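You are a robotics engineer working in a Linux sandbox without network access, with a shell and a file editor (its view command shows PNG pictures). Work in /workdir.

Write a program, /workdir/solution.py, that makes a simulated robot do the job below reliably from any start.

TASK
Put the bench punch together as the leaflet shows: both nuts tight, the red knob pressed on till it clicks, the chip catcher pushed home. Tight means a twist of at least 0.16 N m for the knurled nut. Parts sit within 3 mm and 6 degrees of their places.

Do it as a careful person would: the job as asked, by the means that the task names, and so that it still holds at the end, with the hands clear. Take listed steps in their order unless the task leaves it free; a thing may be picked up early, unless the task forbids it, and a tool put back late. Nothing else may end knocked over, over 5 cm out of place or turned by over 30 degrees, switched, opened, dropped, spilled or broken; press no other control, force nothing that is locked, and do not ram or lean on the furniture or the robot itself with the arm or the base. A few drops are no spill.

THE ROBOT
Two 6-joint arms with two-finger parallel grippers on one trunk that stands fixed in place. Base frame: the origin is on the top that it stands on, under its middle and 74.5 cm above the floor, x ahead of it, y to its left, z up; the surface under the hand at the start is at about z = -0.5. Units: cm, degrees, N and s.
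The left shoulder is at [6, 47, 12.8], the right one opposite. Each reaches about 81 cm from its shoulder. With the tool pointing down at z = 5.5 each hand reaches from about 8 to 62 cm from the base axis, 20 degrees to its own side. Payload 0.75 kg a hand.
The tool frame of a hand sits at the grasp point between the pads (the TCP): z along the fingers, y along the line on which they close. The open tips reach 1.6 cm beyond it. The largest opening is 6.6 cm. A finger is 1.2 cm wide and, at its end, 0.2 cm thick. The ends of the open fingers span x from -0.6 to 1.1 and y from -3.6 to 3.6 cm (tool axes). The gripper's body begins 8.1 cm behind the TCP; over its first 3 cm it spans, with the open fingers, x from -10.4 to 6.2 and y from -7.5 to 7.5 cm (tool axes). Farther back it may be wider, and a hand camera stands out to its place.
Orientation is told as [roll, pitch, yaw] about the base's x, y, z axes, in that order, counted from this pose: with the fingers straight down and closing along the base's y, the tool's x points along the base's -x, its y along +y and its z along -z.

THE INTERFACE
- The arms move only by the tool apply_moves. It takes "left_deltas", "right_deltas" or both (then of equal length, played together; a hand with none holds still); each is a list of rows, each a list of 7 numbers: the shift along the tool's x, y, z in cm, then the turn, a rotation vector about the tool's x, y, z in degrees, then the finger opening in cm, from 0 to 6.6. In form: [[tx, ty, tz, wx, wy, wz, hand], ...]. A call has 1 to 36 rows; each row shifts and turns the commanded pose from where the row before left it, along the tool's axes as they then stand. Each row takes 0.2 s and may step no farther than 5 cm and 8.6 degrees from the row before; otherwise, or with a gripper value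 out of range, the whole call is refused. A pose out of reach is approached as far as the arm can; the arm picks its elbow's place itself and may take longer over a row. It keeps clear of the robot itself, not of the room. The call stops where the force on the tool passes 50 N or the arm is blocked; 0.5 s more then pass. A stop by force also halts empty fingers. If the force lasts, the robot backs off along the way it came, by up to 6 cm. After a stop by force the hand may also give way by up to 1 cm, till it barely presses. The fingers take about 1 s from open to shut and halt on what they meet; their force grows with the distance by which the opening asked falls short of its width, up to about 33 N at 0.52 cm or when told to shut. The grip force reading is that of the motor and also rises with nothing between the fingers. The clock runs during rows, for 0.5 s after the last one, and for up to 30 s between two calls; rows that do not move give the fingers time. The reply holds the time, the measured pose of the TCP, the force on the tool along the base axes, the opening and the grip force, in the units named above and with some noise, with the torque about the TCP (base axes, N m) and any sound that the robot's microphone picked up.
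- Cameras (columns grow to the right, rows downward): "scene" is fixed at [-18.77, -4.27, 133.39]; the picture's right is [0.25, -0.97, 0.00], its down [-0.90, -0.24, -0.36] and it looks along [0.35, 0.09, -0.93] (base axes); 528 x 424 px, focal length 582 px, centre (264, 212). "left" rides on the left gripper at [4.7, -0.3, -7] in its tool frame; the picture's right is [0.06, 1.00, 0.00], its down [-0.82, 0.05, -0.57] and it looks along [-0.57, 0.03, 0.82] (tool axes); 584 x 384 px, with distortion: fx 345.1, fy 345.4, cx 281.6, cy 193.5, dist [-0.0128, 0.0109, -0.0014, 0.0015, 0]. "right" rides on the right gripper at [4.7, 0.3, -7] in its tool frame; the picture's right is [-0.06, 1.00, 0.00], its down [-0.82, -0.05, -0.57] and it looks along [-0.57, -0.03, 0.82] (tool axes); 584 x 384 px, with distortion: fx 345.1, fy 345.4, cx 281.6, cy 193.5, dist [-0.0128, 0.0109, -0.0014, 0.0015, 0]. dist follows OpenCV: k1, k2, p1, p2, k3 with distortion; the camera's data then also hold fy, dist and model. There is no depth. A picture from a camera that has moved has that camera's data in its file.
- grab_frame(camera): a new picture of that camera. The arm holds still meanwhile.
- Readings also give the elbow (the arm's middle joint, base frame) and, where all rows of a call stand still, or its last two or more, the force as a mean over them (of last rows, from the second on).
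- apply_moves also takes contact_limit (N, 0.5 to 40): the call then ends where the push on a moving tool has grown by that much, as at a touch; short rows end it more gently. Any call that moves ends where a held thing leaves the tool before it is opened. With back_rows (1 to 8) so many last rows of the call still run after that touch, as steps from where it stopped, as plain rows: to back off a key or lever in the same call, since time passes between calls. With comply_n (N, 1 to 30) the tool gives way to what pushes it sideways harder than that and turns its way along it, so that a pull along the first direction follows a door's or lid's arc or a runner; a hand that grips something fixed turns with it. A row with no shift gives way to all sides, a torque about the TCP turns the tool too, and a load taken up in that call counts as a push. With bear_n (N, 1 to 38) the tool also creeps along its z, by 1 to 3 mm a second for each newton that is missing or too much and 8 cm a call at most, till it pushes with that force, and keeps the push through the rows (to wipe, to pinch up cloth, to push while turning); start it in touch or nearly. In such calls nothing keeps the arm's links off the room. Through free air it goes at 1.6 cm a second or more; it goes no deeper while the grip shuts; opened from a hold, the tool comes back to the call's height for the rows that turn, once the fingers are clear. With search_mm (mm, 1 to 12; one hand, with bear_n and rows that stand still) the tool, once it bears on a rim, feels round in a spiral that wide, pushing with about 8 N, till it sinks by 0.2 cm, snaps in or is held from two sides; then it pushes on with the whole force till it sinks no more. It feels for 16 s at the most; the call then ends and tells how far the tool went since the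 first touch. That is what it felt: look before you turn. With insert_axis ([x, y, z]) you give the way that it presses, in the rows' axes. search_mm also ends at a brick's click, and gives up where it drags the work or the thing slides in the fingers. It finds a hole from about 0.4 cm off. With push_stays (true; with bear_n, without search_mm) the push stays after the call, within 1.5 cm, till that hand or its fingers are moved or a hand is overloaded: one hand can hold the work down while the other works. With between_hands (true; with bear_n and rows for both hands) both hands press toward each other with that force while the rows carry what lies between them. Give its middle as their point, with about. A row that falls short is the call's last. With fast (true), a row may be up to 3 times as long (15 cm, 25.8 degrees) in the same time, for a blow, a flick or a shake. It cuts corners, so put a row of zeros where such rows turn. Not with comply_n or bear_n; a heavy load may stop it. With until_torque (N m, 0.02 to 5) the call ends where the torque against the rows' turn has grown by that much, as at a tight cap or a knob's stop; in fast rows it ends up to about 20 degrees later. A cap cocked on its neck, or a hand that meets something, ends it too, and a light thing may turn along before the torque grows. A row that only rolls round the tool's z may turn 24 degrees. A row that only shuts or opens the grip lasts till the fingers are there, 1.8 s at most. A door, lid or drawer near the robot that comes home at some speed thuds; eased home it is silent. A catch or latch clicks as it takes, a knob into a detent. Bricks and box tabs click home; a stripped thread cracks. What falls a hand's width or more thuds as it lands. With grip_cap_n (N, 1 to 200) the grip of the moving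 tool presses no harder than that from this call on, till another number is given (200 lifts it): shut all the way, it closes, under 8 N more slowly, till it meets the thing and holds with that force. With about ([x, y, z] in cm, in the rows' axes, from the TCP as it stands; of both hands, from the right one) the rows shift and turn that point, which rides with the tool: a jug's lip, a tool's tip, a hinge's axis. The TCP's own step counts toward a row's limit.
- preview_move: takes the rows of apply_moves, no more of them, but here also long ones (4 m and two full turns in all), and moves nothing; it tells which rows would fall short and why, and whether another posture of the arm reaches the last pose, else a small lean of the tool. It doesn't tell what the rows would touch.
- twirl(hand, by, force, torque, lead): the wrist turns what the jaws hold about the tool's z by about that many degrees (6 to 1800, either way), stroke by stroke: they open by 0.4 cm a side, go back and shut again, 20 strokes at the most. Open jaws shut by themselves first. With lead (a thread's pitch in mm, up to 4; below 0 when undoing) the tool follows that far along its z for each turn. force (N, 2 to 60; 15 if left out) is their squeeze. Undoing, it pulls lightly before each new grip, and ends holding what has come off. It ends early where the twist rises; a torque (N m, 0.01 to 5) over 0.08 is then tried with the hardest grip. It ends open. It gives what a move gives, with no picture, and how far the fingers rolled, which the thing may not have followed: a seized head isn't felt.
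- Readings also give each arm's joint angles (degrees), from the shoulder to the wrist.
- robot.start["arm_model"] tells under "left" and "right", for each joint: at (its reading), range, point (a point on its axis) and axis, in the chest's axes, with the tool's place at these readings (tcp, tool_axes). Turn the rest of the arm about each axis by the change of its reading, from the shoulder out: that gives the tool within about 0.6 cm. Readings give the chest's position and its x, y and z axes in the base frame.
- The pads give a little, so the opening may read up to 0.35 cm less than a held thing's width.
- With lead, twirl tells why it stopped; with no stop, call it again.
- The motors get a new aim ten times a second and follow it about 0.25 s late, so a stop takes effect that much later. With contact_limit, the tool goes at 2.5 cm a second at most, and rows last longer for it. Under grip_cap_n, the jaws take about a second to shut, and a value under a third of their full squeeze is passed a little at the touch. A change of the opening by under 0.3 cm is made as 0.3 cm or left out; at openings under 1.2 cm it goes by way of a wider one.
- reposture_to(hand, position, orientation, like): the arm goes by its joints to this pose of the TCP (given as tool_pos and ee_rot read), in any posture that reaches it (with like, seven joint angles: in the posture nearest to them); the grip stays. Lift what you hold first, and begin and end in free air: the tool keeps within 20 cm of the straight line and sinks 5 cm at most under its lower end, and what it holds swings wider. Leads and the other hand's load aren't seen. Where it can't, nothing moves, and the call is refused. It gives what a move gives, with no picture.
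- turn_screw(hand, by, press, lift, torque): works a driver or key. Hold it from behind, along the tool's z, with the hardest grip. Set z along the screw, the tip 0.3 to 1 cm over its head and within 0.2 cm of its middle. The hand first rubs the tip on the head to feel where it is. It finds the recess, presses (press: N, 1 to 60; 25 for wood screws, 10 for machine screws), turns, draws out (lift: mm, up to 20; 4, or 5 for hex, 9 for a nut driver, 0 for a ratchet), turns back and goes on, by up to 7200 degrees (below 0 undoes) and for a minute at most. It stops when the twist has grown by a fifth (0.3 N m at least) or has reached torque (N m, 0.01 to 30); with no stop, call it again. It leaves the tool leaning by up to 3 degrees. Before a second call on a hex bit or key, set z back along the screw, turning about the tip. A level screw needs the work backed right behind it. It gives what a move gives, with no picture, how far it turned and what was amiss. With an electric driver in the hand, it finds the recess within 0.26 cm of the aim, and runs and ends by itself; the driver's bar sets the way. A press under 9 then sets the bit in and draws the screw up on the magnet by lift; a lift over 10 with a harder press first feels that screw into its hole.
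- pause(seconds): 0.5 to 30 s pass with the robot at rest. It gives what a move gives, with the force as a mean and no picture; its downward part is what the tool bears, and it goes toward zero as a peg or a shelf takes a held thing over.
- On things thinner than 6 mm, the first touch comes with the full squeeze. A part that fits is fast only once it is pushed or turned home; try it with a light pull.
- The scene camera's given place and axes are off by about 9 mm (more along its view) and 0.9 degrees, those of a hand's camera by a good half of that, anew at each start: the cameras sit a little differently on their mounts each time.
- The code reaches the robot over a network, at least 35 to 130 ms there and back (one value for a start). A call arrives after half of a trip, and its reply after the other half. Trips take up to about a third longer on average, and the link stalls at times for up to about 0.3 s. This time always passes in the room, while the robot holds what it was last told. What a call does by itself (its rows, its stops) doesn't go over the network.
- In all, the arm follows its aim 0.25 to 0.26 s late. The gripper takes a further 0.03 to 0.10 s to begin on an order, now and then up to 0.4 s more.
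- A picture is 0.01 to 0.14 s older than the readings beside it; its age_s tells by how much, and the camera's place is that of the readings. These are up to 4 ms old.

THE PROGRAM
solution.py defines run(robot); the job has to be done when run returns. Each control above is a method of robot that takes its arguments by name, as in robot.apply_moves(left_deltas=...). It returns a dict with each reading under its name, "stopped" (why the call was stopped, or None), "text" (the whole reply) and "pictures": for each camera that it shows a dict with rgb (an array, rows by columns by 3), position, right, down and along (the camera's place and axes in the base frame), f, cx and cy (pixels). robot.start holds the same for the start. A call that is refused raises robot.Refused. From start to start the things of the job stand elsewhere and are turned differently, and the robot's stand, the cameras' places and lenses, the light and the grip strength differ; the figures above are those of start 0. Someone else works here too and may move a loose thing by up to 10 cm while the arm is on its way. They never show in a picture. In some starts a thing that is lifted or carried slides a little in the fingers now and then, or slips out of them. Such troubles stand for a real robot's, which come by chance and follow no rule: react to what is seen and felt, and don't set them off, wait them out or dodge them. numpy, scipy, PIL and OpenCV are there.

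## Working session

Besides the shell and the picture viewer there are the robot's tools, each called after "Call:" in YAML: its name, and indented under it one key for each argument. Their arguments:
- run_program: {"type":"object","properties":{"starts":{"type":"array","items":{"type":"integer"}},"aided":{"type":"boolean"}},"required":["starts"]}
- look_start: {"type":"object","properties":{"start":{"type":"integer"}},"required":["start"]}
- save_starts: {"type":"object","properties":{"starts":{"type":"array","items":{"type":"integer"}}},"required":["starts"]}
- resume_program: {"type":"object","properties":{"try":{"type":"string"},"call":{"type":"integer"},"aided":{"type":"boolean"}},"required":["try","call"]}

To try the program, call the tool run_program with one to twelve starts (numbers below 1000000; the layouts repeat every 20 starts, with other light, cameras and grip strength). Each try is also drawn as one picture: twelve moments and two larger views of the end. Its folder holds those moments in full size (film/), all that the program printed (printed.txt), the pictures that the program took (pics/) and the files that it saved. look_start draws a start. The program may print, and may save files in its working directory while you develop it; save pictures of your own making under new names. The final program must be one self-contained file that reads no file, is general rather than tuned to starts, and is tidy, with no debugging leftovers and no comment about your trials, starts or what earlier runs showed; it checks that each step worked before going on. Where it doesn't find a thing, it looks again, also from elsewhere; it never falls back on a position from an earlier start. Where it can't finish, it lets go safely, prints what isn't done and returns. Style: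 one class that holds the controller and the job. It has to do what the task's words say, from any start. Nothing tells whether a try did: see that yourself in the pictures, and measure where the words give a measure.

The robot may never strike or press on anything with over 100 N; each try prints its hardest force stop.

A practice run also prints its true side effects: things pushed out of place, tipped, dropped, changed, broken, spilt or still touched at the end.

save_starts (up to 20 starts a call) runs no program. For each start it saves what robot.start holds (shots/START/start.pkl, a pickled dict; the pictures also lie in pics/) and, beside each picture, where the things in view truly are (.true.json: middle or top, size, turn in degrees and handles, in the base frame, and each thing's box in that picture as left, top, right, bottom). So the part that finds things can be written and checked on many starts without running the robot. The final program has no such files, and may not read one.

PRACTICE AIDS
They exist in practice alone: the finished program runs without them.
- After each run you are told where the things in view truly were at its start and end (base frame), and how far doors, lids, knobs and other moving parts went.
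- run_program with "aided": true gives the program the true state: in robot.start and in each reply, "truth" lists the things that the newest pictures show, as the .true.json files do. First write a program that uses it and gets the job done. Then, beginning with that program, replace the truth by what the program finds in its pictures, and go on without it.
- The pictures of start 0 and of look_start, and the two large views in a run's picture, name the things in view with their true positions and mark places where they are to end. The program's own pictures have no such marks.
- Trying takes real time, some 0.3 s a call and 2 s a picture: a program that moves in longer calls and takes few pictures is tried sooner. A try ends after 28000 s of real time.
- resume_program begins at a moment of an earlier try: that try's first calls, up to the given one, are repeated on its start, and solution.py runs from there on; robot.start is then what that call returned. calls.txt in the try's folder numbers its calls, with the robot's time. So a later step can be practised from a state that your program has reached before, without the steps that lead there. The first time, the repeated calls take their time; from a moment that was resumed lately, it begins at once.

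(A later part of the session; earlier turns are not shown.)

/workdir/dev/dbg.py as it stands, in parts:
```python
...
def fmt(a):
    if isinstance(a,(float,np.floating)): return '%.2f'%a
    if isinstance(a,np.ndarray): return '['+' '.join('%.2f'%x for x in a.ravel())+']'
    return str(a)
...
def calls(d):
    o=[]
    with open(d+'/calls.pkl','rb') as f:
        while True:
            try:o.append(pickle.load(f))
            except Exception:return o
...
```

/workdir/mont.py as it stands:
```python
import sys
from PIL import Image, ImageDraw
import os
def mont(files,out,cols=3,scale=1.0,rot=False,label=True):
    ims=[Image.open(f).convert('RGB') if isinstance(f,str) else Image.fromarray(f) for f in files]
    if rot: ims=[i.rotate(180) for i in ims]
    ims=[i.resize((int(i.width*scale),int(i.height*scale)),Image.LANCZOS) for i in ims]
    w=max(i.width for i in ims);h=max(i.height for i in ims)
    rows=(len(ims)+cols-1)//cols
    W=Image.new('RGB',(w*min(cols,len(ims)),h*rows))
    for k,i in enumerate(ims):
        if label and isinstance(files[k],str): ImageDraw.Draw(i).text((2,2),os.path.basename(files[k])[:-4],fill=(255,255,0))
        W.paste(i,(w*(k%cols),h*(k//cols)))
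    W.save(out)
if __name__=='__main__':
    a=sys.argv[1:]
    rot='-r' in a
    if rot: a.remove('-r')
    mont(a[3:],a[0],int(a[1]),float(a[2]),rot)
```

```bash
cd /workdir && cat src/i_job.py
```

```text
    # ------------------------------------------------------------------------ fitting parts

    def gauge(self, hand, seat):
        """Look at the held part and the base together; returns the part's place as this arm finds it here."""
        view = self.look(hand)
        self.check_grip(hand, view)
        view.load = self.load_of(hand)
        return self.track_base([view]) @ seat

    def gaps(self, hand, place):
        """Where the spots that have to fit are, seen from where they belong."""
        spots = mating_spots(hand.held.kind)
        return apply(inv(place) @ self.tool(hand) @ hand.grip, spots) - spots

    def height(self, hand, place):
        return self.gaps(hand, place)[:, 2].max()

    def lower(self, hand, place, height, pace=0.08):
        """Take the held part straight down to a height over its place, or until something stops it."""
        drop = self.gaps(hand, place)[:, 2].mean() - height
        self.glide(hand, shift(-drop * place[:3, 2]) @ self.tool(hand), pace, touching=True)
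        log("  down", height, self.gaps(hand, place))  #dbg

    def mate(self, hand, seat, entry):
        """Offer the held part up to its hole or post, a little differently each time, until it sinks in."""
        kind = hand.held.kind
        depth, hover = {"spring": (0.2, 1.8), "nut": (0.2, 1.8), "pin": (0.5, 3.6)}.get(kind, (0.4, 1.8))
        self.carry(hand, self.base.pose @ seat @ shift(0, 0, entry + hover))
        place = self.gauge(hand, seat)
        if kind == "pin":
            self.sneak(hand, place @ shift(0, 0, entry + 2.4) @ inv(hand.grip), 0.6 * EZ)
            self.lower(hand, place, entry + 1.2)
        for attempt in range(12):
            aside = turn(EZ, 137 * attempt)[:3, 0] * 0.03 * np.sqrt(attempt)
            self.sneak(hand, place @ shift(aside + (entry + 0.4) * EZ) @ inv(hand.grip), (0.6 if kind == "pin" else 1.0) * EZ)
            log("  hover", attempt, self.gaps(hand, place) - entry * EZ)  #dbg
            self.lower(hand, place, entry - 0.8)
            if entry - depth - 0.1 < self.height(hand, place) < entry:
                self.lower(hand, place, entry - 1.2, 0.2)
            place = self.gauge(hand, seat)
            log("  seen", self.gaps(hand, place) - entry * EZ, dbg.truth(self, kind))  #dbg
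            if self.height(hand, place) < entry - depth and (kind != "spring" or norm(self.gaps(hand, place)[0, :2]) < 0.22):
                return place
            self.glide(hand, shift(0, 0, 0.9) @ self.tool(hand), 0.3)
        raise RuntimeError("the %s would not go in" % kind)

    def slide_down(self, hand, seat, place):
        """Take a part that has entered down to its place; where it binds, ease it back and set it level."""
        for attempt in range(16):
            height = self.height(hand, place)
            if height < 0.3:
                return
            self.glide(hand, place @ shift(0, 0, max(height - 1.2, -0.35)) @ inv(hand.grip), 0.2, touching=True)
            log("  slide", self.gaps(hand, place))  #dbg
            if self.height(hand, place) > max(0.3, height - 0.4):
                place = self.gauge(hand, seat)
                log("  bound", self.gaps(hand, place), to_twist(inv(place) @ self.tool(hand) @ hand.grip), dbg.truth(self, hand.held.kind))  #dbg
                if self.height(hand, place) > 0.3:
                    rock = turn(turn(EZ, 137 * attempt)[:3, 0] * [1, hand.held.kind in ROUND, 0], 1.5)
                    self.glide(hand, place @ shift(0, 0, self.height(hand, place) + 0.3) @ rock @ inv(hand.grip), 0.1, touching=True)
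                    place = self.gauge(hand, seat)
        raise RuntimeError("the %s sticks" % hand.held.kind)

    def tighten(self, hand, twist):
        """Turn on by small steps; True once the nut stands the given twist."""
        self.bear(hand, -8 * EZ)
        for _ in range(9):
            self.roll(hand, hand.aim[5] + 0.8, 1)
            log("  twist", -self.tool(hand)[:3, 2] @ self.reply[hand.name + "_moment"], hand.aim[5], hand.read[5])  #dbg
            if -self.tool(hand)[:3, 2] @ self.reply[hand.name + "_moment"] > twist + WRIST_FRICTION:
                return True
        return False

    def screw_down(self, hand, place):
        """Turn the nut down stroke by stroke until it stands well over the twist asked for, as far as the pads allow."""
        twist = 2.2 * TIGHT
        for _ in range(15):
            pose = self.tool(hand) @ hand.grip
            self.bear(hand, -5 * EZ)
            stuck = not self.roll(hand, 160, 9, until_torque=0.12)
            tight = stuck and self.tighten(hand, twist)
            self.bear(hand, 0 * EZ)
            hand.grip = inv(self.tool(hand)) @ pose
            self.check_grip(hand, self.look(hand))
            log("  stroke", self.gaps(hand, place), dbg.truth(self, "nut"))  #dbg
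            if tight and self.height(hand, place) < 0.45:
                return
            twist = max(twist - 0.3 * TIGHT * stuck, 1.3 * TIGHT)
            self.wind_back(hand, hand.held)
        raise RuntimeError("the nut did not come tight")

    def wind_back(self, hand, nut):
        """Open, turn the wrist back, and take the nut anew with the wrist's axis along the post."""
        self.release(hand, 1.6)
        self.roll(hand, -168, 23)
        for tolerance in (0.15, 0.2, 0.25):
            upright = swing(self.tool(hand)[:3, 2], -EZ) @ self.tool(hand)
            error = apply(upright, PADS * [0.1, 1, 1]) - apply(nut.pose, 0.9 * EZ)
            log("  back", error, self.tool(hand)[:3, 2] @ self.reply[hand.name + "_moment"])  #dbg
            if norm(error * [1, 1, 0.5]) < tolerance:
                break
            self.sneak(hand, shift(-error) @ upright, 0.6 * EZ)
        self.clasp(hand, nut)

    def draw_near(self):
        """Shift and turn the base a little, by its fence, if no arm reaches over a post with its fingers straight down."""
        def spare(pose):
            wrists = apply(pose, mating_spots("bar") + (POST_Z + 3.8 + self.hands[0].chain.hand) * EZ)
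            return np.max([hand.chain.upper + hand.chain.fore - norm(wrists - hand.chain.shoulder, axis=1)
                           for hand in self.hands], axis=0).min()

        def cost(pose):
            moved = inv(self.home) @ pose
            return (norm(moved[:2, 3]) / 4) ** 3 + abs(heading(moved[:, 0]) / 26) ** 3 + max(0, 3.2 - spare(pose)) ** 2 / 8

        base, feet = self.base, self.base.shape.points[::6]
        for _ in range(4):
            if spare(base.pose) > 1.8:
                return
            goals = sorted((base.pose @ shift(x, y, 0) @ turn(EZ, yaw)
                            for x, y, yaw in lattice(span(3, 0.5), span(3, 0.5), span(20, 2))), key=cost)
            goal = min(goals[:150], key=lambda pose: cost(pose) - min(self.room_at(apply(pose, feet), [base]).min(), 0.7))
            if any(self.set_aside(part) for part in self.lying(*ROUND)
                   if distance_to(base.shape, apply(inv(goal) @ part.pose, part.shape.points)).min() < 1.2):
                continue
            grips = [(grip, base.pose @ inv(grip.pose)) for grip in self.grips_for(base)]
            hand = self.grasp(base, *self.handiest(base, grips, (goal - base.pose)[:3, 3]))
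            log("draw", spare(goal), to_twist(inv(self.home) @ goal), hand.name)  #dbg
            for _ in range(2):
                rest = (goal - self.tool(hand) @ hand.grip)[:3, 3] * [1, 1, 0]
                self.glide(hand, goal @ inv(hand.grip), 0.12, touching=True, force=2 * rest / max(norm(rest), 1))
            self.bear(hand, 0 * EZ)
            self.let_go(hand)
            self.track_base(self.survey(hand, [base.pose[:2, 3]]), 4)
            log("drawn", spare(base.pose), to_twist(inv(self.home) @ base.pose))  #dbg

    def touch(self, thing, hand, points):
        """Set the shut fingertips down on one of some points of a thing, as near its middle as is handy."""
        options = [(Record(hand=hand, width=0, fitting=(point[0] / 5.5) ** 2),
                    shift(spot + 0.6 * EZ) @ self.stance(hand, spot, *angles) @ shift(-TIPS))
                   for point, spot in zip(points, apply(thing.pose, points))
                   for angles in itertools.product(range(0, 36, 7), span(24, 12), span(150, 30))]
        _, tool = self.handiest(None, options, 0.5 * EZ)
        hand.tried.append(self.reach(hand, tool))
        self.set_opening(hand, 0)
        self.travel(hand, self.reach(hand, tool @ shift(0, 0, -3)))
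        self.sneak(hand, tool, -tool[:3, 2])
        self.glide(hand, shift(0, 0, -1) @ tool, 0.15, touching=True)
        return hand

    def lift_off(self, hand):
        self.bear(hand, 0 * EZ)
        self.glide(hand, shift(0, 0, 0.6) @ self.tool(hand) @ shift(0, 0, -3), 0.3)

    def press_knob(self, knob):
        """Press on the knob, harder and harder, until it clicks."""
        hand = self.nearer_hand(middle_of(knob))
        self.park(self.other(hand))
        self.touch(knob, hand, [knob.shape.high[2] * EZ])
        for force in (10, 18, 24, 28, 32, 36, 40):
            if self.clicked() or not self.bear(hand, -force * EZ):
                break
        self.lift_off(hand)
        if not self.clicked():
            raise RuntimeError("the knob did not click")

    def clicked(self):
        return "snap" in self.heard or "click" in self.heard

    def drive(self, hand, pose, way, most):
        """Take the held part one way to a pose in short steps; where it sticks, push ever harder, up to most N.

        The other hand bears on the base and pushes against it. Near the pose the push grows only once more, and it
        ends where the base gives way.
        """
        tool, helper = pose @ inv(hand.grip), self.other(hand)
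        force, braced, short = 0, self.tool(helper), (tool - self.tool(hand))[:3, 3] @ way
        while short > 0.3 and force <= most and norm(apply(self.tool(helper) - braced, TIPS)) < 1:
            joints = self.reach(hand, shift(-max(short - 0.9, 0) * way) @ tool)
            self.lean(hand, self.aim_beyond(hand, joints, force * way),
                      brace=self.aim_beyond(helper, self.joints(helper), -HOLD_DOWN * EZ - min(2 + force, 20) * way))
            before, short = short, (tool - self.tool(hand))[:3, 3] @ way
            log("  drive", force, short, (self.tool(hand) - tool)[:3, 3] + short * way, np.array(self.reply[hand.name + "_wrist_force"]), apply(self.tool(helper) - braced, TIPS) @ self.base.pose[:3, :3], np.array(self.reply[helper.name + "_wrist_force"]))  #dbg
            if short < 1.2:
                most = min(most, force + 3)
            force += 3 * (short > before - 0.3)
        if force:
            self.lean(hand, self.aim_beyond(hand, self.joints(hand), 0 * way),
                      brace=self.aim_beyond(helper, self.joints(helper), -0.7 * HOLD_DOWN * EZ))

    def slide_in(self, hand, step, entered):
        """Push the catcher into its tight slot as far as this grip allows, while the other hand holds the base down.

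        It comes with its far end dipped, so that this end keeps to the slot's floor.
        """
        dipped = shift(step.entry) @ about(hand.held.shape.high[1] * EY, turn(EX, -5))
        if not entered:
            self.carry(hand, self.base.pose @ step.seat @ shift(0, -0.8, 1.5) @ dipped)
        place, grip = self.gauge(hand, step.seat), Record(hand=hand, width=hand.girth)
        way = place[:3, 1]
        short = next((share for share in (0, 0.5)
                      if self.hold_cost(None, grip, place @ shift(share * step.short) @ inv(hand.grip), -way) < 2.5), 1)
        goal = place @ shift(short * step.short if short else 0.7 * EY)
        hand.bound_for = [self.reach(hand, goal @ inv(hand.grip))]
        helper = self.touch(self.base, self.other(hand), [(x, 3.85, DECK_Z) for x in span(10.5, 3.5)])
        log("  helper", short, apply(inv(self.base.pose) @ self.tool(helper), TIPS))  #dbg
        for attempt in range(4 if self.bear(helper, -0.5 * HOLD_DOWN * EZ) else 0):
            if attempt or not entered:
                self.sneak(hand, place @ shift(0, -0.5, 0.7) @ dipped @ inv(hand.grip), 0.7 * EZ)
                for ahead, up in ((0.9, 0.6), (1.1, 0.5), (1.2, -0.4 - 0.1 * attempt)):
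                    self.glide(hand, place @ shift(0, ahead, up) @ dipped @ inv(hand.grip), 0.15, touching=True)
                self.drive(hand, place @ shift(0, 2.4, -0.6) @ dipped, way, 3)
            if self.gaps(hand, place)[0, 1] > step.entry[1] + 0.8:
                self.drive(hand, goal, way, 27)
            log("  slid", to_twist(inv(place) @ self.tool(hand) @ hand.grip), self.look(hand) and dbg.truth(self, "catcher"))  #dbg
            if self.gaps(hand, place)[0, 1] > step.entry[1] + 2.6:
                return self.lift_off(helper)
            self.drive(hand, place @ shift(step.entry - 0.8 * EY), -way, 21)
            if self.has_entered("catcher", self.tool(hand) @ hand.grip, step):
                break
            self.glide(hand, shift(0, 0, 2) @ self.tool(hand), 0.3, touching=True)
            place = self.gauge(hand, step.seat)
        self.lift_off(helper)
        raise RuntimeError("the catcher would not go in")

    # ------------------------------------------------------------------------ the job

    def has_entered(self, kind, pose, step):
        """Whether a part at a pose is caught on the posts or in the slot that lead to a step's place."""
        local, way = inv(self.base.pose @ step.seat) @ pose, unit(step.entry)
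        depth = norm(step.entry) - (apply(local, mating_spots(kind)) @ way).max()
        return (kind == step.kind and local[2, 2] > 0.97 and depth > CAUGHT_AT.get(kind, np.inf)
                and norm(np.cross(local[:3, 3], way)) < (0.7 if kind in ROUND else 2.0))

    def confirm(self, part, step):
        """Look whether a part that was let go sits at its place; if not, note where it is on the way there."""
        hand, views = self.nearer_hand(middle_of(part)), []
        for _ in range(3):
            views += self.close_view(hand, part, views)
            if len(views) > 1:
                place = self.track_base(views, 3) @ step.seat
                found = self.trace(part, place, step.entry, views)
                off = norm(apply(found.pose - place, part.shape.middle))
                log("confirm", part.kind, found.share, found.merit, off, to_twist(inv(place) @ found.pose), dbg.truth(self, part.kind))  #dbg
                if found.share > 0.45 and off < 0.3 and angle_between(found.pose[:3, 2], place[:3, 2]) < 6:
                    part.pose = self.base.pose @ step.seat
                    return True
        if len(views) > 1 and found.merit > 4:
            part.pose, part.step = found.pose, None
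        else:
            self.lose(part, middle_of(part))
        return False

    def trace(self, part, place, entry, views):
        """The best fit of a part at its place or anywhere along the way there."""
        offsets = np.outer(np.linspace(-0.2, 1.1, 60), entry)[:, None] + lattice(span(0.3, 0.15), span(0.3, 0.15))
        poses = [place @ turn(EX, roll) @ turn(EY, pitch) for roll in span(6, 6) for pitch in span(4, 4)]
        guesses = [pose for _, pose in self.match(part.shape, views, poses, offsets.reshape(-1, 3) @ place[:3, :3].T, 3)[:4]]
        seated, *others = [self.fit(part, views, pose, [0.2] * 3 + [5, 5, 2 if part.kind in FLAT else 0.01])
                           for pose in [place] + guesses]
        log("  trace", *["%.0f:%.1f" % (fit.merit, norm(apply(fit.pose - place, part.shape.middle))) for fit in [seated] + others])  #dbg
        return max([seated] + others, key=lambda fit: 1.25 * fit.merit + 2 if fit is seated else fit.merit)

    def insert(self, step, entered):
        """Bring a part to a step's place and let it go there; one that has already entered is taken as it sits."""
        goal = self.base.pose @ shift(step.short) @ step.seat
        if entered:
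            self.park(*self.hands)
            options = [(grip, tool) for grip in self.grips_for(entered)
                       for tool in entered.pose @ SYMMETRIES[step.kind] @ inv(grip.pose)]
            hand = self.grasp(entered, *self.handiest(entered, options, (self.base.pose @ step.seat - entered.pose)[:3, 3]))
            turned = min(goal @ SYMMETRIES[step.kind], key=lambda pose: norm(pose - self.tool(hand) @ hand.grip))
        else:
            hand, self.heard = self.fetch(step), ""
            turned = self.best_turned(hand, [goal], self.way_out(step))
        part, hand.grip = hand.held, hand.grip @ inv(turned) @ goal
        if step.kind == "catcher":
            self.slide_in(hand, step, entered)
        else:
            place = self.gauge(hand, step.seat) if entered else self.mate(hand, step.seat, norm(step.entry))
            if step.kind == "nut":
                self.screw_down(hand, place)
            else:
                self.slide_down(hand, step.seat, place)
        self.let_go(hand)
        return part

    def do_step(self, number):
        step = STEPS[number]
        part = next((part for part in self.lying(step.kind) if self.has_entered(part.kind, part.pose, step)), None)
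        if step.kind in ("bush", "guide") and not part:
            self.draw_near()
        if not part or step.kind != "knob":
            part = self.insert(step, part)
        if step.kind == "knob":
            self.press_knob(part)
        if not self.confirm(part, step):
            raise RuntimeError("the %s does not sit right" % step.kind)
        part.step = number
        for hand in self.hands:
            hand.tried = []
        log("DONE", number, step.kind)  #dbg

    def free_hands(self, step):
        """Get both hands empty and clear: a part that has entered stays, any other is laid on the table."""
        for hand in self.hands:
            part = hand.held
            if part and hand.width < hand.girth / 3:
                hand.held = None
                self.lose(part, self.tool(hand)[:3, 3])
            elif part and (part is self.base or self.has_entered(part.kind, self.tool(hand) @ hand.grip, step)):
                self.let_go(hand)
            if self.clearances(hand, [self.joints(hand)], hand.width, self.load_of(hand)).min() < 1:
                self.glide(hand, shift(LIFT) @ self.tool(hand), 0.4)
            if hand.held:
                hand.girth = hand.girth if self.has_hold(hand) else hand.width + 0.1
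                self.put_down(hand, self.best_turned(hand, self.free_places(part), LIFT))

    def take_stock(self, step):
        """After a mishap, make sure of the base, of a part that may have fallen into place, and of bare springs."""
        self.track_base(self.survey(self.nearer_hand(self.base.pose[:3, 3]), [self.base.pose[:2, 3]]), 12)
        place = self.base.pose @ step.seat
        if step.kind in self.last_seen and norm((self.last_seen[step.kind] - place[:3, 3])[:2]) < 3 + norm(step.entry[:2]):
            part = make_thing(step.kind, merit=2 * SURE) if step.kind in ROUND else self.all_of(step.kind)[0]
            self.forget(part)
            self.things.append(part)
            part.pose = place @ shift(step.entry)
            self.confirm(part, step)
        for spring in self.all_of("spring"):
            if spring.step is not None and spring.step + len(PAIR) in self.open_steps():
                self.confirm(spring, STEPS[spring.step])

    def open_steps(self):
        return [number for number in range(len(STEPS)) if all(thing.step != number for thing in self.things)]

    def work(self):
        """Take the leaflet's steps in order; a step that goes wrong is begun anew, a few times."""
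        failures, mishap = [0] * len(STEPS), None
        while self.open_steps() and max(failures) < TRIES:
            try:
                if mishap:
                    self.free_hands(mishap)
                    self.take_stock(mishap)
                    mishap = None
                self.do_step(self.open_steps()[0])
            except self.troubles as trouble:
                log("TROUBLE", self.open_steps()[0], trouble if type(trouble) is RuntimeError else dbg.trace())  #dbg
                mishap, self.cause = STEPS[self.open_steps()[0]], trouble
                failures[self.open_steps()[0]] += 1

    def wind_up(self):
        """Leave both hands empty and clear of the work."""
        for _ in range(TRIES):
            try:
                if self.open_steps():
                    self.free_hands(STEPS[self.open_steps()[0]])
                self.park(*self.hands)
                return
            except self.troubles as trouble:
                log("WIND UP", dbg.trace())  #dbg
                self.cause = self.cause or trouble

    def assemble(self):
        try:
            self.learn_bench()
            self.home = self.base.pose
            self.work()
        except self.troubles as trouble:
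            log("GAVE UP", dbg.trace())  #dbg
            self.cause = trouble
        self.wind_up()
        if self.open_steps():
            print("Stopped, as %s. Not fitted: %s." % (self.cause, ", ".join(STEPS[number].kind for number in self.open_steps())))
        else:
            print("The bench punch is together.")


def run(robot):
    PunchAssembler(robot).assemble()
```

```bash
cd /workdir; cat build.py; cat dev/dbg.py dev/x_full.py dev/sub.py dev/rg.sh; ls dev runs
```

```text
"""build.py            -> final solution.py (no debug lines)
   build.py dev [exp]  -> solution.py with logging, run() taken from dev/<exp>.py"""
import sys,glob
def text(dev):
    s=''.join(open(f).read() for f in sorted(glob.glob('/workdir/src/*.py')))
    if dev: return "import os,sys;os.environ['OPENBLAS_NUM_THREADS']='1';sys.path.insert(0,'/workdir/dev');import dbg;from dbg import log;"+s
    return ''.join(l for l in s.splitlines(True) if not l.rstrip().endswith('#dbg'))
if __name__=='__main__':
    dev=len(sys.argv)>1
    s=text(dev)
    if dev: s+='\n\n'+open('/workdir/dev/%s.py'%(sys.argv[2] if len(sys.argv)>2 else 'x_full')).read()
    compile(s,'solution.py','exec');open('/workdir/solution.py','w').write(s);print(len(s.splitlines()),'lines')
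import os,pickle,time,numpy as np,cv2
cv2.setNumThreads(1)
_S={'A':None,'n':0}
def fmt(a):
    if isinstance(a,(float,np.floating)): return '%.2f'%a
    if isinstance(a,np.ndarray): return '['+' '.join('%.2f'%x for x in a.ravel())+']'
    return str(a)
def log(*a):
    A=_S['A'];t=A.reply['time'] if A else 0
    line='%4d %5.0f %4.0f '%(_S['n'],t,time.process_time())+' '.join(fmt(x) for x in a)
    if _S.get('echo'): print(line)
    else: open('log.txt','a').write(line+'\n')
def state(A):
    ix=lambda t:None if t is None else [o is t for o in A.things].index(True)
    return dict(table=A.table,things=[{k:v for k,v in vars(t).items() if k not in('shape','views')} for t in A.things],
        hands=[{**{k:v for k,v in vars(h).items() if k not in('held',)},'held':ix(h.held)} for h in A.hands])
def restore(A,s):
    A.table=s['table']
    mk=type(A).__init__.__globals__['make_thing'];A.things=[mk(d['kind']) for d in s['things']];A.base=A.all_of('base')[0]
    for t,d in zip(A.things,s['things']): vars(t).update(d)
    for h,d in zip(A.hands,s['hands']):
        vars(h).update(d);h.held=None if d['held'] is None else A.things[d['held']]
def keep(A,hand,picture): pass
class Spy:
    """records every call with the controller's state before it"""
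    def __init__(s,robot,first=None):
        s.r=robot;s.start=robot.start;s.Refused=robot.Refused;s.truth={}
        s.f=open('calls.pkl','wb');pickle.dump(dict(n=0,name='start',reply=robot.start,first=first),s.f);s.last=robot.start.get('truth')
    def __getattr__(s,name):
        def call(**kw):
            st=pickle.dumps(state(_S['A'])) if _S['A'] else None
            r=getattr(s.r,name)(**kw);_S['n']+=1
            if r.get('truth'): s.last=r['truth']
            q=dict(r);q['pictures']={c:{k:v for k,v in p.items() if k!='rgb'} for c,p in (r.get('pictures') or {}).items()}
            pickle.dump(dict(n=_S['n'],name=name,kw=kw,reply=q,state=st),s.f);s.f.flush()
            extra=[l for l in r['text'].split('\n') if l.strip() and not l.startswith(('left_','right_','chest','time')) and 'joints allow' not in l]
            if name!='grab_frame' and (extra or r['stopped']): log('  >>',name,r['stopped'],' / '.join(extra)[:400])
            return r
        return call
def calls(d):
    o=[]
    with open(d+'/calls.pkl','rb') as f:
        while True:
            try:o.append(pickle.load(f))
            except Exception:return o
KIND={'bench punch base':'base','chip catcher':'catcher','guide block':'guide','press bar':'bar','die bush':'bush','punch spring':'spring','cutter pin':'pin','knurled nut':'nut','palm knob':'knob','punch parts board':'parts board','punch bar board':'bar board','punch leaflet':'leaflet'}
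def resume(robot,cls,run,n):
    """controller as it stood after call n of an earlier run"""
    C=calls('/workdir/runs/'+run);now=robot.start
    first=C[0].get('first') or C[0]['reply']
    spy=Spy(robot,first);spy.start=first;A=cls(spy)
    c=([c for c in C if c['n']==n+1] or C[-1:])[0];restore(A,pickle.loads(c['state']))
    for h,d in zip(A.hands,pickle.loads([c for c in C if c['n']==n][0]['state'])['hands']): h.aim,h.play,h.opening=d['aim'],d['play'],d['opening']
    A.take_readings([c for c in C if c['n']<=n and 'left_tool_pos' in c['reply']][-1]['reply']);_S['A']=A;_S['n']=n
    return A
def truth(A,kind):
    L=getattr(A.robot,'last',None) or [];b=[t for t in L if KIND[t['name']]=='base']
    if not b: return ''
    a=np.radians(b[0]['yaw']);R=np.array([[np.cos(a),np.sin(a),0],[-np.sin(a),np.cos(a),0],[0,0,1]]);o=np.r_[b[0]['centre'][:2],b[0]['foot_top_z'][0]]
    R=A.base.pose[:3,:3].T
    P=[(R@(t['centre']-o),(t['tilt'],t['yaw'])) for t in L if KIND[t['name']]==kind]
    return 'TRUE '+' '.join(fmt(p)+'t%d y%d'%t for p,t in P if abs(p[0])<14 and abs(p[1])<12)+' base '+fmt(o-A.base.pose[:3,3])
def trace():
    import traceback;return traceback.format_exc()
import traceback
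def run(robot):
    robot=dbg.Spy(robot);A=PunchAssembler(robot);dbg._S['A']=A
    try: A.assemble()
    except Exception: log(traceback.format_exc());print('EXC')
def sub(f,a,b):
    f='/workdir/'+f;s=open(f).read();assert s.count(a)==1,(f,a,s.count(a));open(f,'w').write(s.replace(a,b))
def between(f,a,b,new):
    f='/workdir/'+f;s=open(f).read();i=s.index(a);j=s.index(b,i) if b else len(s);open(f,'w').write(s[:i]+new+s[j:])
#!/bin/bash
# rg.sh run from to [exclude] [width]
awk -v a=$2 -v b=$3 '$1+0>=a && $1+0<=b' /workdir/runs/$1/log.txt | grep -v -E "spot|every row|None stops so far|${4:-sneak}" | sed -E 's/^( *[0-9]+) +[0-9]+ +[0-9]+ /\1 /; s/-0\.00/0/g; s/ 0\.00/ 0/g' | cut -c1-${5:-150}
dev:
__pycache__
ba.py
ba0.py
ba1.py
ba2.py
body.py
cal0.py
dbg.py
err.py
err2.py
fake.py
fing.py
fr.py
fr2.py
fr3.py
lg.sh
lib0.py
log.txt
mask.py
meas.py
meas2.py
moved.py
ov.py
path.py
pics.py
prev.py
rg.sh
sub.py
t.py
t_att.py
t_base.py
t_cal.py
t_cal2.py
t_calls.py
t_cat.py
t_fake.py
t_fric.py
t_gat.py
t_grip.py
t_help.py
t_id.py
t_insp.py
t_j.py
t_lag.py
t_mouth.py
t_plan.py
t_push.py
t_reach.py
t_route.py
t_sag.py
t_seen.py
t_seen2.py
t_seen3.py
t_spr.py
t_stand.py
t_stiff.py
t_stiff2.py
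t_sur.py
t_time.py
t_x.py
v.py
x_aid.py
x_cat.py
x_data.py
x_full.py
x_nut.py
x_prev.py
x_res.py

runs:
002_start0
003_start0
004_start0
005_start0
005_start2
006_start0
007_start1
008_start1
009_start0
009_start13
009_start15
009_start19
009_start27
009_start7
010_start27
011_start20
011_start21
011_start22
011_start23
011_start24
011_start25
011_start28
011_start29
011_start30
011_start31
012_start0
013_start20
013_start21
013_start27
013_start29
013_start33
013_start35
014_start35
015_start35
016_start35
017_start35
018_start35
019_start35
020_start35
021_start35
022_start35
023_start35
024_start35
025_start0
025_start13
025_start19
025_start2
025_start27
025_start29
026_start0
026_start13
026_start27
026_start29
027_start0
027_start13
027_start19
027_start2
027_start23
027_start27
027_start29
027_start31
028_start0
028_start13
028_start19
028_start2
028_start23
028_start29
029_start0
029_start19
029_start2
029_start23
030_start0
030_start1
030_start7
030_start9
031_start42
031_start43
031_start44
031_start45
```

```bash
cd /workdir && dev/rg.sh 031_start45 100 120 XXX 330; cat dev/t_j.py; python3 dev/t_j.py 031_start45 109 114
```

```text
 100 plan bush 2.16 r44:2.7 r19:0.7 [19.39 -3.11]
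 103   before grip 0.77 94.65 [0.01 -0.01 0 -0.01 0.01 0]
 108     sneak 3 [0.04 0.09 -0.05] [0.19 0.09 -0.12 0.04 0.18 0]
 109   gripped bush 1.95 2.18
 111   in hand bush 0.89 73.07 True [0.03 -0.13 -0.02 -0.66 0.13 0.10]
 112   >> apply_moves stopped in row 5 (right hand): the held thing left the tool; the commanded pose is now the measured one stopped in row 5 (right hand): the held thing left the tool; the commanded pose is now the measured one
 112 TROUBLE 1 the right arm was stopped on its way
 114   base 0.92 759.96 True [-0.01 -0.01 -0.02 -0.07 0 0.05]
"""t_j.py run a b : joints, lag, sag, play"""
from v import *
import dbg
G=src();globals().update(G)
C=dbg.calls('/workdir/runs/'+sys.argv[1]);A=PunchAssembler(Still(C[0].get('first') or C[0]['reply']));S={c['n']:c for c in C}
for n in range(int(sys.argv[2]),int(sys.argv[3])+1):
    c=S[n]
    if c['name']!='apply_moves': continue
    dbg.restore(A,pickle.loads(c['state']));A.take_readings(c['reply']);h=A.hands['right_deltas' in c['kw']]
    print(n,len(c['kw'][h.name+'_deltas']),'q',dbg.fmt(h.read),'lag',dbg.fmt((h.aim-h.read)[:5]),'sag',dbg.fmt(h.sag[:3]),'play',dbg.fmt(h.play[:3]),'z %.2f'%apply(inv(A.base.pose)@A.tool(h),TIPS)[2],'STOP' if c['reply']['stopped'] else '')
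109 2 q [105.78 12.67 133.70 -47.29 62.37 -37.80] lag [0.31 -0.36 0.68 0.99 -0.36] sag [0.44 -0.90 0.23] play [-0.27 0.75 0.40] z 0.92 
110 12 q [105.76 4.91 132.84 -44.46 67.52 -44.63] lag [0.33 -1.07 -0.66 1.17 0.47] sag [0.58 -1.11 0.28] play [-0.27 -0.75 -0.40] z 4.99 
112 32 q [105.84 -2.91 129.85 -41.08 75.21 -51.96] lag [-35.52 17.18 -24.90 53.16 -32.11] sag [0.60 -0.32 -0.26] play [-0.27 0.75 0.40] z 9.87 STOP
113 12 q [74.61 4.28 95.81 -19.12 78.36 -52.32] lag [-0.44 -0.53 -0.07 -0.04 -0.27] sag [0.60 -0.32 -0.26] play [-0.27 0.75 -0.40] z 17.07 
```

```bash
cd /workdir && grep -n -E "slide|bound|DONE|TROUBLE" runs/031_start45/log.txt | sed -E 's/-0\.00/0/g' | cut -c1-170 | head -90
```

```text
46:  91   190   79 DONE 0 bush
55: 112   239   84 TROUBLE 1 the right arm was stopped on its way
101: 192   386  100 DONE 1 bush
116: 217   444  103   slide [-0.10 0.01 5.74 -0.10 0.02 5.72]
117: 218   446  103   slide [-0.11 0.05 4.74 -0.11 0.08 4.72]
118: 219   448  103   slide [-0.12 0.10 3.70 -0.12 0.16 3.68]
119: 220   450  103   slide [-0.13 0.06 2.50 -0.13 0.13 2.48]
120: 221   452  103   slide [-0.12 0.09 1.47 -0.12 0.18 1.42]
121: 222   454  103   slide [-0.12 0.10 0.55 -0.12 0.18 0.51]
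122: 223   456  103   slide [-0.13 0.12 0.08 -0.13 0.19 0.04]
126: 229   468  104 DONE 2 guide
145: 259   535  108 DONE 3 spring
227: 360   719  116 TROUBLE 4 the spring would not go in
306: 466   914  125 DONE 4 spring
323: 494   973  128   slide [-0.03 -0.04 -0.02]
327: 500   984  129 DONE 5 pin
368: 556  1092  133   slide [-0.10 -0.01 0.15]
372: 562  1104  134 DONE 6 pin
387: 588  1165  137   slide [-0.04 0.03 0.74 -0.04 0.02 0.76]
388: 589  1167  137   slide [-0.03 0.07 0.03 -0.03 0.05 0.05]
392: 595  1176  138 DONE 7 bar
523: 777  1513  145 DONE 8 nut
678: 997  1898  160 DONE 9 nut
701:1037  1986  164 DONE 10 knob
736:1100  2128  171 DONE 11 catcher
```

```bash
cd /workdir && for r in 031_start42 031_start44; do echo == $r; grep -E "slide|bound|DONE|TROUBLE" runs/$r/log.txt | sed -E 's/-0\.00/0/g; s/^( *[0-9]+) +[0-9]+ +[0-9]+ /\1 /; s/ base \[.*//' | cut -c1-150 | head -42; done
```

```text
== 031_start42
  93 DONE 0 bush
 150 DONE 1 bush
 173   slide [0.13 0.06 6.06 0.13 -0.01 6.19]
 174   slide [0.06 0.02 5.38 0.06 0.01 5.55]
 175   slide [0.05 0.02 5.34 0.05 0.01 5.59]
 176   bound [0.12 -0.06 4.65 0.06 0.01 6.25] [0.09 -0.03 5.45 -0.58 -4.49 0.17] TRUE [0.00 0.00 10.90]t4 y-76
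 179   slide [0.11 -0.05 6.38 0.11 0.03 6.40]
 180   slide [0.18 0.01 6.04 0.18 0.04 6.24]
 181   bound [0.11 0.03 6.22 0.11 0.03 6.21] [0.11 0.03 6.22 0.01 0.01 0.01] TRUE [0.12 0.07 11.70]t1 y-76
 184   slide [0.05 0.10 6.19 0.05 0.05 6.26]
 185   slide [0.05 0.09 6.11 0.05 0.07 6.32]
 186   bound [0.00 0.07 6.18 0.00 0.05 6.29] [0.00 0.06 6.23 -0.10 -0.30 -0.07] TRUE [0.12 0.07 11.70]t0 y-77
 189   slide [-0.01 0.03 6.20 -0.01 0.06 6.28]
 190   bound [-0.01 0.02 6.18 -0.01 0.04 6.29] [-0.01 0.03 6.24 0.04 -0.31 0.05] TRUE [0.12 0.07 11.70]t1 y-76
 193   slide [0.06 0.02 6.15 0.06 0.07 6.25]
 194   slide [0.06 0.03 6.15 0.06 0.08 6.25]
 195   bound [0.07 0.02 6.18 0.07 0.06 6.23] [0.07 0.04 6.21 0.90 -0.13 0.12] TRUE [0.12 0.07 11.70]t1 y-76
 198   slide [-0.02 0.02 6.11 -0.02 0.06 6.36]
 199   slide [-0.02 0.03 6.11 -0.02 0.07 6.36]
 200   bound [-0.04 0.02 6.15 -0.04 0.06 6.30] [-0.04 0.04 6.22 0.35 -0.41 0.11] TRUE [0.12 0.07 11.70]t1 y-76
 203   slide [-0.03 0.04 6.21 -0.03 0.07 6.27]
 204   slide [-0.03 0.04 6.16 -0.03 0.07 6.26]
 205   bound [0 0.01 6.14 0 0.04 6.28] [0 0.02 6.21 0.16 -0.39 0.07] TRUE [0.12 0.07 11.70]t1 y-76
 208   slide [0.02 -0.02 5.74 0.02 -0.03 5.84]
 209   slide [-0.01 0.08 4.91 -0.01 0.05 4.98]
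 209 TROUBLE 2 the guide sticks
 216 TROUBLE 2 the guide is no longer where it was seen
 221 TROUBLE 2 the guide is no longer where it was seen
 226 TROUBLE 2 the guide is no longer where it was seen
 238 TROUBLE 2 the fingers missed the guide
 243 TROUBLE 2 the guide is no longer where it was seen
== 031_start44
 107 DONE 0 bush
 135 DONE 1 bush
 161   slide [0.09 -0.03 5.29 0.09 0.05 5.37]
 162   slide [-0.03 -0.03 4.46 -0.03 0.14 4.46]
 163   slide [0.00 0.01 3.36 0.00 0.08 3.36]
 164   slide [-0.02 0.03 2.50 -0.02 0.08 2.47]
 165   slide [0.00 0 1.56 0.00 0.04 1.50]
 166   slide [-0.06 -0.05 0.65 -0.06 0.05 0.58]
 167   slide [-0.06 -0.03 0.39 -0.06 0.07 0.32]
 168   bound [0.03 0.09 0.26 0.03 0.11 0.32] [0.03 0.10 0.29 1.03 -0.17 0.05] TRUE [-0.04 0.09 5.70]t1 y159
 171   slide [0.16 -0.03 0.35 0.16 0.02 0.39]
 172   bound [0.15 -0.01 0.32 0.15 0.03 0.41] [0.15 0.01 0.37 0 -0.25 0.12] TRUE [0.00 0.00 5.70]t1 y159
 175   slide [0.13 0.04 0.32 0.13 0.08 0.41]
 176   bound [0.11 0.08 0.26 0.11 0.09 0.41] [0.11 0.08 0.33 -0.20 -0.41 0.05] TRUE [-0.04 0.09 5.70]t1 y159
 179   slide [0.07 -0.02 0.30 0.07 0.05 0.33]
 180   bound [0.05 -0.03 0.30 0.05 0.06 0.37] [0.05 0.01 0.34 0.65 -0.19 0.25] TRUE [0.00 0.00 5.70]t1 y159
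 183   slide [0.12 0.08 0.34 0.12 0.13 0.36]
 184   slide [0.10 0.07 0.34 0.10 0.11 0.36]
 185   bound [0.06 0.09 0.33 0.06 0.10 0.34] [0.06 0.09 0.33 0.27 -0.04 0.02] TRUE [-0.04 0.09 5.70]t1 y159
 188   slide [0.09 -0.05 0.26 0.09 0.01 0.34]
 189   bound [0.10 -0.03 0.28 0.10 0.02 0.38] [0.10 -0.01 0.33 0.23 -0.28 0.13] TRUE [0.00 0.00 5.70]t1 y159
 192   slide [0.13 0.04 0.39 0.13 0.12 0.36]
 193   bound [0.06 0.06 0.34 0.06 0.10 0.33] [0.06 0.08 0.33 0.12 0.03 0.10] TRUE [-0.04 0.09 5.70]t1 y159
 196   slide [0.07 -0.04 0.30 0.07 0.05 0.27]
 204 TROUBLE 2 the guide does not sit right
 221 DONE 2 guide
 256 DONE 3 spring
 285 DONE 4 spring
 322   slide [-0.04 -0.02 0.07]
 328 DONE 5 pin
 420   slide [-0.17 -0.01 -0.06]
 426 DONE 6 pin
 450   slide [-0.05 -0.11 0.92 -0.05 0.05 0.99]
 451   slide [-0.10 -0.05 0.17 -0.10 0.10 0.16]
 457 DONE 7 bar
 588 DONE 8 nut
 733 DONE 9 nut
 811 DONE 10 knob
 871 DONE 11 catcher
```

```bash
cd /workdir && cat dev/x_res.py dev/v.py | head -120; cat > dev/t_sag2.py <<'E'
from v import *
import dbg
for r in sys.argv[1:]:
    C=dbg.calls('/workdir/runs/'+r);S=[]
    for c in C[1:66]:
        if c['name']=='grab_frame':
            st=pickle.loads(c['state']);S.append(st['hands'][c['kw']['camera']=='right']['sag'])
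    S=np.array(S);print(r,dbg.fmt(S.min(0)),dbg.fmt(np.median(S,0)),dbg.fmt(S.max(0)))
E
python3 dev/t_sag2.py 031_start42 031_start43 031_start44 031_start45 030_start0 030_start1
```

```text
import json,traceback
def from_truth(A,k):
    L=json.load(open(f'/workdir/shots/{k%20}/pics/000_scene.true.json'))['things']
    b=[t for t in L if t['name']=='bench punch base'][0]
    B=shift(b['centre'][:2],b['foot_top_z'][0])@turn(EZ,b['yaw'])
    log('base err',to_twist(inv(B)@A.base.pose))
    W=A.base.pose@inv(B);W=shift(A.base.pose[:3,3]-B[:3,3])
    for t in L:
        kind=dbg.KIND[t['name']]
        if kind=='base': continue
        th=[x for x in A.all_of(kind) if x.pose is None][0];th.tilt=t['tilt']
        th.pose=W@shift(t['centre'][:2],t['foot_top_z'][0])@turn(EZ,t['yaw'])
        if kind=='leaflet': th.pose=th.pose@shift(0,-9.65,0.2)@turn(EX,61)
def relook(A,h,part):
    c=apply(part.pose,HOLDS[part.kind][0]);h.opening=OPEN
    d=14 if part.kind in SMALL else 24
    views=A.look_at(h,c,d,lambda s,p:3*abs(s[2]+.75),[part])
    s0=inv(A.camera(views[0]))[:3,2]
    views+=A.look_at(h,c,d,lambda s,p:3*abs(s[2]+.75)+5*max(0,s@s0-.7),[part])
    r=A.match(part.shape,views,[part.pose],lattice(span(.8,.08),span(.8,.08),span(.2,.1)),2)
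    f=A.fit(part,views,r[0][1],[.3]*3+[3,3,3 if part.kind not in SMALL+('knob',) else .01],(4,3,2,2))
    log('relook',part.kind,r[0][0],f.share,f.count,to_twist(inv(part.pose)@f.pose));part.pose=f.pose
def truth(A,kind):
    return [(np.round(apply(inv(A.base.pose),t['centre']),2).tolist(),t['tilt']) for t in A.robot.last or [] if dbg.KIND[t['name']]==kind]

def fetch(A,part,place,entry,pitches=range(-45,46,15),away=None):
    seat=A.base.pose@shift(place);best=(np.inf,)
    h=min(A.hands,key=lambda h:norm(h.chain.shoulder-part.pose[:3,3]))
    A.park(A.other(h));relook(A,h,part)
    for pitch in pitches:
      for spin in ((90,270) if part.kind=='catcher' else (0,)):
        g=A.grip_for(part,pitch,spin)
        c1,t1=A.best_hold(h,part,part.pose,g,EZ*3)
        if c1>best[0] or t1 is None: continue
        c2,t2=A.best_hold(h,part,seat,g,EZ*(entry+1.5) if away is None else away)
        log('opt',pitch,spin,c1,c2)
        if c1+c2<best[0]: best=(c1+c2,pitch,g,t1,t2)
    log('plan',part.kind,best[:2]);_,_,g,t1,t2=best
    A.pick(h,part,t1,g)
    return h,inv(A.base.pose)@t2@g
def run(robot):
    k=int(os.getcwd().split('start')[-1].split('_')[0])
    A=dbg.resume(robot,PunchAssembler,'009_start%d'%k,{15:302,27:324,7:402}[k])
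    for h in A.hands: h.play=np.clip(h.aim-h.read,-FRICTION_LAG,FRICTION_LAG);h.sag=h.aim-h.read-h.play
    def now(): return inv(A.base.pose@seat)@A.tool(h)@h.grip
    def rep(t): log('   ',t,to_twist(now()),np.array(A.reply[h.name+'_wrist_force']),h.aim-h.read)
    def see(): A.look(h);log('truth',[(kk,truth(A,kk)) for kk in ('base','bar',part.kind)])
    goal=lambda z,y=0:A.base.pose@seat@shift(0,y,z)@inv(h.grip)
    for kind,place,entry in STEPS[8:9]+STEPS[10:]:
      try:
        part=min([t for t in A.all_of(kind) if t.seat is None],key=lambda t:t.tilt)
        if kind=='nut':
            h,seat=fetch(A,part,place,entry,[0])
            A.travel(h,A.solve(h,goal(entry+1.8)));A.gauge(h)
            for i in range(4): A.sneak(h,goal(entry+.15),EZ);rep('sneaked')
            see();A.glide(h,goal(entry-.7),.08,touching=True);rep('down');see()
            for i in range(4):
                A.take_readings(A.robot.twirl(hand=h.name,by=360 if i==0 else 1800,lead=1.25,torque=.3));rep('twirled');see()
                if A.reply['stopped']: break
            h.aim=h.read.copy();h.opening=h.width;A.send(h,[h.aim]*2);rep('still');A.let_go(h);see()
        if kind=='knob':
            h,seat=fetch(A,part,place,entry)
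            A.travel(h,A.solve(h,goal(entry+1.8)));A.gauge(h)
            for i in range(3): A.sneak(h,goal(entry+.2),EZ);rep('sneaked')
            see();A.glide(h,goal(entry-.7),.08,touching=True);rep('down');see()
            for f in (8,16,24,32):
                A.send(h,[h.aim]*4,touching=True,bear_n=f);rep('bear %d'%f);see()
                if 'click' in A.reply['text']: break
            h.aim=h.read.copy();A.let_go(h);see()
        if kind=='catcher':
            h,seat=fetch(A,part,place,entry,away=-A.base.pose[:3,1]*entry)
            A.travel(h,A.solve(h,goal(2.5,-8.5)));A.gauge(h)
            A.sneak(h,goal(.1,-6.8),EZ);rep('sneaked');see()
            for y in (-5.5,-4,-2,-1,0,.7,1.4):
                A.glide(h,goal(.05,y),.25,touching=True);rep(y);see()
            A.let_go(h);see()
        part.seat=seat
      except Exception: log(traceback.format_exc());print('EXC')
    for h in A.hands: A.park(h)
    for h in A.hands:
        h.opening=OPEN
        for d in (1,-1): A.look_at(h,apply(A.base.pose,[0,0,6]),24,lambda s,p:3*abs(s[2]+.4)-3*d*s@A.base.pose[:3,1],A.things)
        A.park(h)
import sys,pickle,glob; sys.path.insert(0,'/workdir'); sys.path.insert(0,'/workdir/dev')
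import numpy as np, cv2
from mont import mont
from lib0 import *
np.set_printoptions(precision=3,suppress=True,linewidth=170)
def load(n,k=0):
    return pickle.load(open(sorted(glob.glob(f'/workdir/runs/{n:03d}_*/data.pkl'))[k],'rb'))
def show(ims,cols=3,scale=1.0,rot=True,out='/workdir/tmp/a.png',gamma=0.7,labels=None):
    o=[]
    for k,i in enumerate(ims):
        i=(255*(np.asarray(i)/255.)**gamma).astype(np.uint8)
        if rot: i=np.ascontiguousarray(i[::-1,::-1])
        if labels is not None: cv2.putText(i,str(labels[k]),(2,14),0,0.5,(255,255,0),1)
        o.append(i)
    mont(o,out,cols,scale)
def src():
    import build
    t=build.text(True);open('/workdir/tmp/built.py','w').write(t);g={}
    exec(compile(t,'/workdir/tmp/built.py','exec'),g)
    return {k:v for k,v in g.items() if not k.startswith('__')}
def draw(view,pix,box=None,zoom=2,colors=((255,0,0),(0,255,0),(0,255,255),(255,0,255),(255,255,0))):
    im=np.clip(view.rgb,0,255).astype(np.uint8)
    if box is not None:
        x0,y0,w,h=[int(b) for b in box]
        im=cv2.copyMakeBorder(im,1000,1000,1000,1000,cv2.BORDER_CONSTANT)[y0+1000:y0+1000+h,x0+1000:x0+1000+w]
    else: x0=y0=0
    im=cv2.resize(im,None,fx=zoom,fy=zoom,interpolation=cv2.INTER_CUBIC)
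    for k,P in enumerate(pix):
        for u,v in P:
            u=int(round((u-x0+.5)*zoom-.5));v=int(round((v-y0+.5)*zoom-.5))
            if 0<=u<im.shape[1] and 0<=v<im.shape[0]: im[v:v+1+(zoom>=2),u:u+1+(zoom>=2)]=colors[k%len(colors)]
    return im
class Still:
    Refused=ValueError
    def __init__(s,start): s.start=start
def at(run,n,G):
    """controller as it stood before call n"""
031_start42 [-0.66 -0.89 -0.54 -1.08 -0.51 -0.86] [-0.07 -0.22 -0.20 -0.08 -0.04 -0.03] [0.34 0.75 0.43 1.02 0.65 0.74]
031_start43 [-0.46 -0.78 -0.88 -1.27 -0.42 -0.74] [-0.03 -0.12 -0.27 0.07 0.18 -0.01] [0.48 1.00 0.47 1.22 0.74 0.91]
031_start44 [-0.70 -0.67 -0.89 -1.06 -0.63 -1.13] [0.03 -0.05 -0.20 0.09 -0.06 0.02] [0.35 1.48 0.43 1.44 0.66 0.92]
031_start45 [-0.44 -0.46 -0.74 -1.05 -0.56 -1.05] [-0.03 0.02 -0.18 0.06 -0.08 -0.06] [0.62 1.12 0.45 1.12 0.51 0.74]
030_start0 [-0.32 -0.86 -0.77 -1.30 -0.49 -0.73] [-0.03 -0.10 -0.05 -0.07 -0.01 -0.11] [0.52 1.18 0.43 0.74 0.56 0.85]
030_start1 [-0.45 -0.84 -0.61 -1.49 -0.57 -0.75] [0.15 -0.11 -0.18 -0.06 -0.15 0.04] [0.60 0.89 0.40 0.86 0.51 1.27]
```

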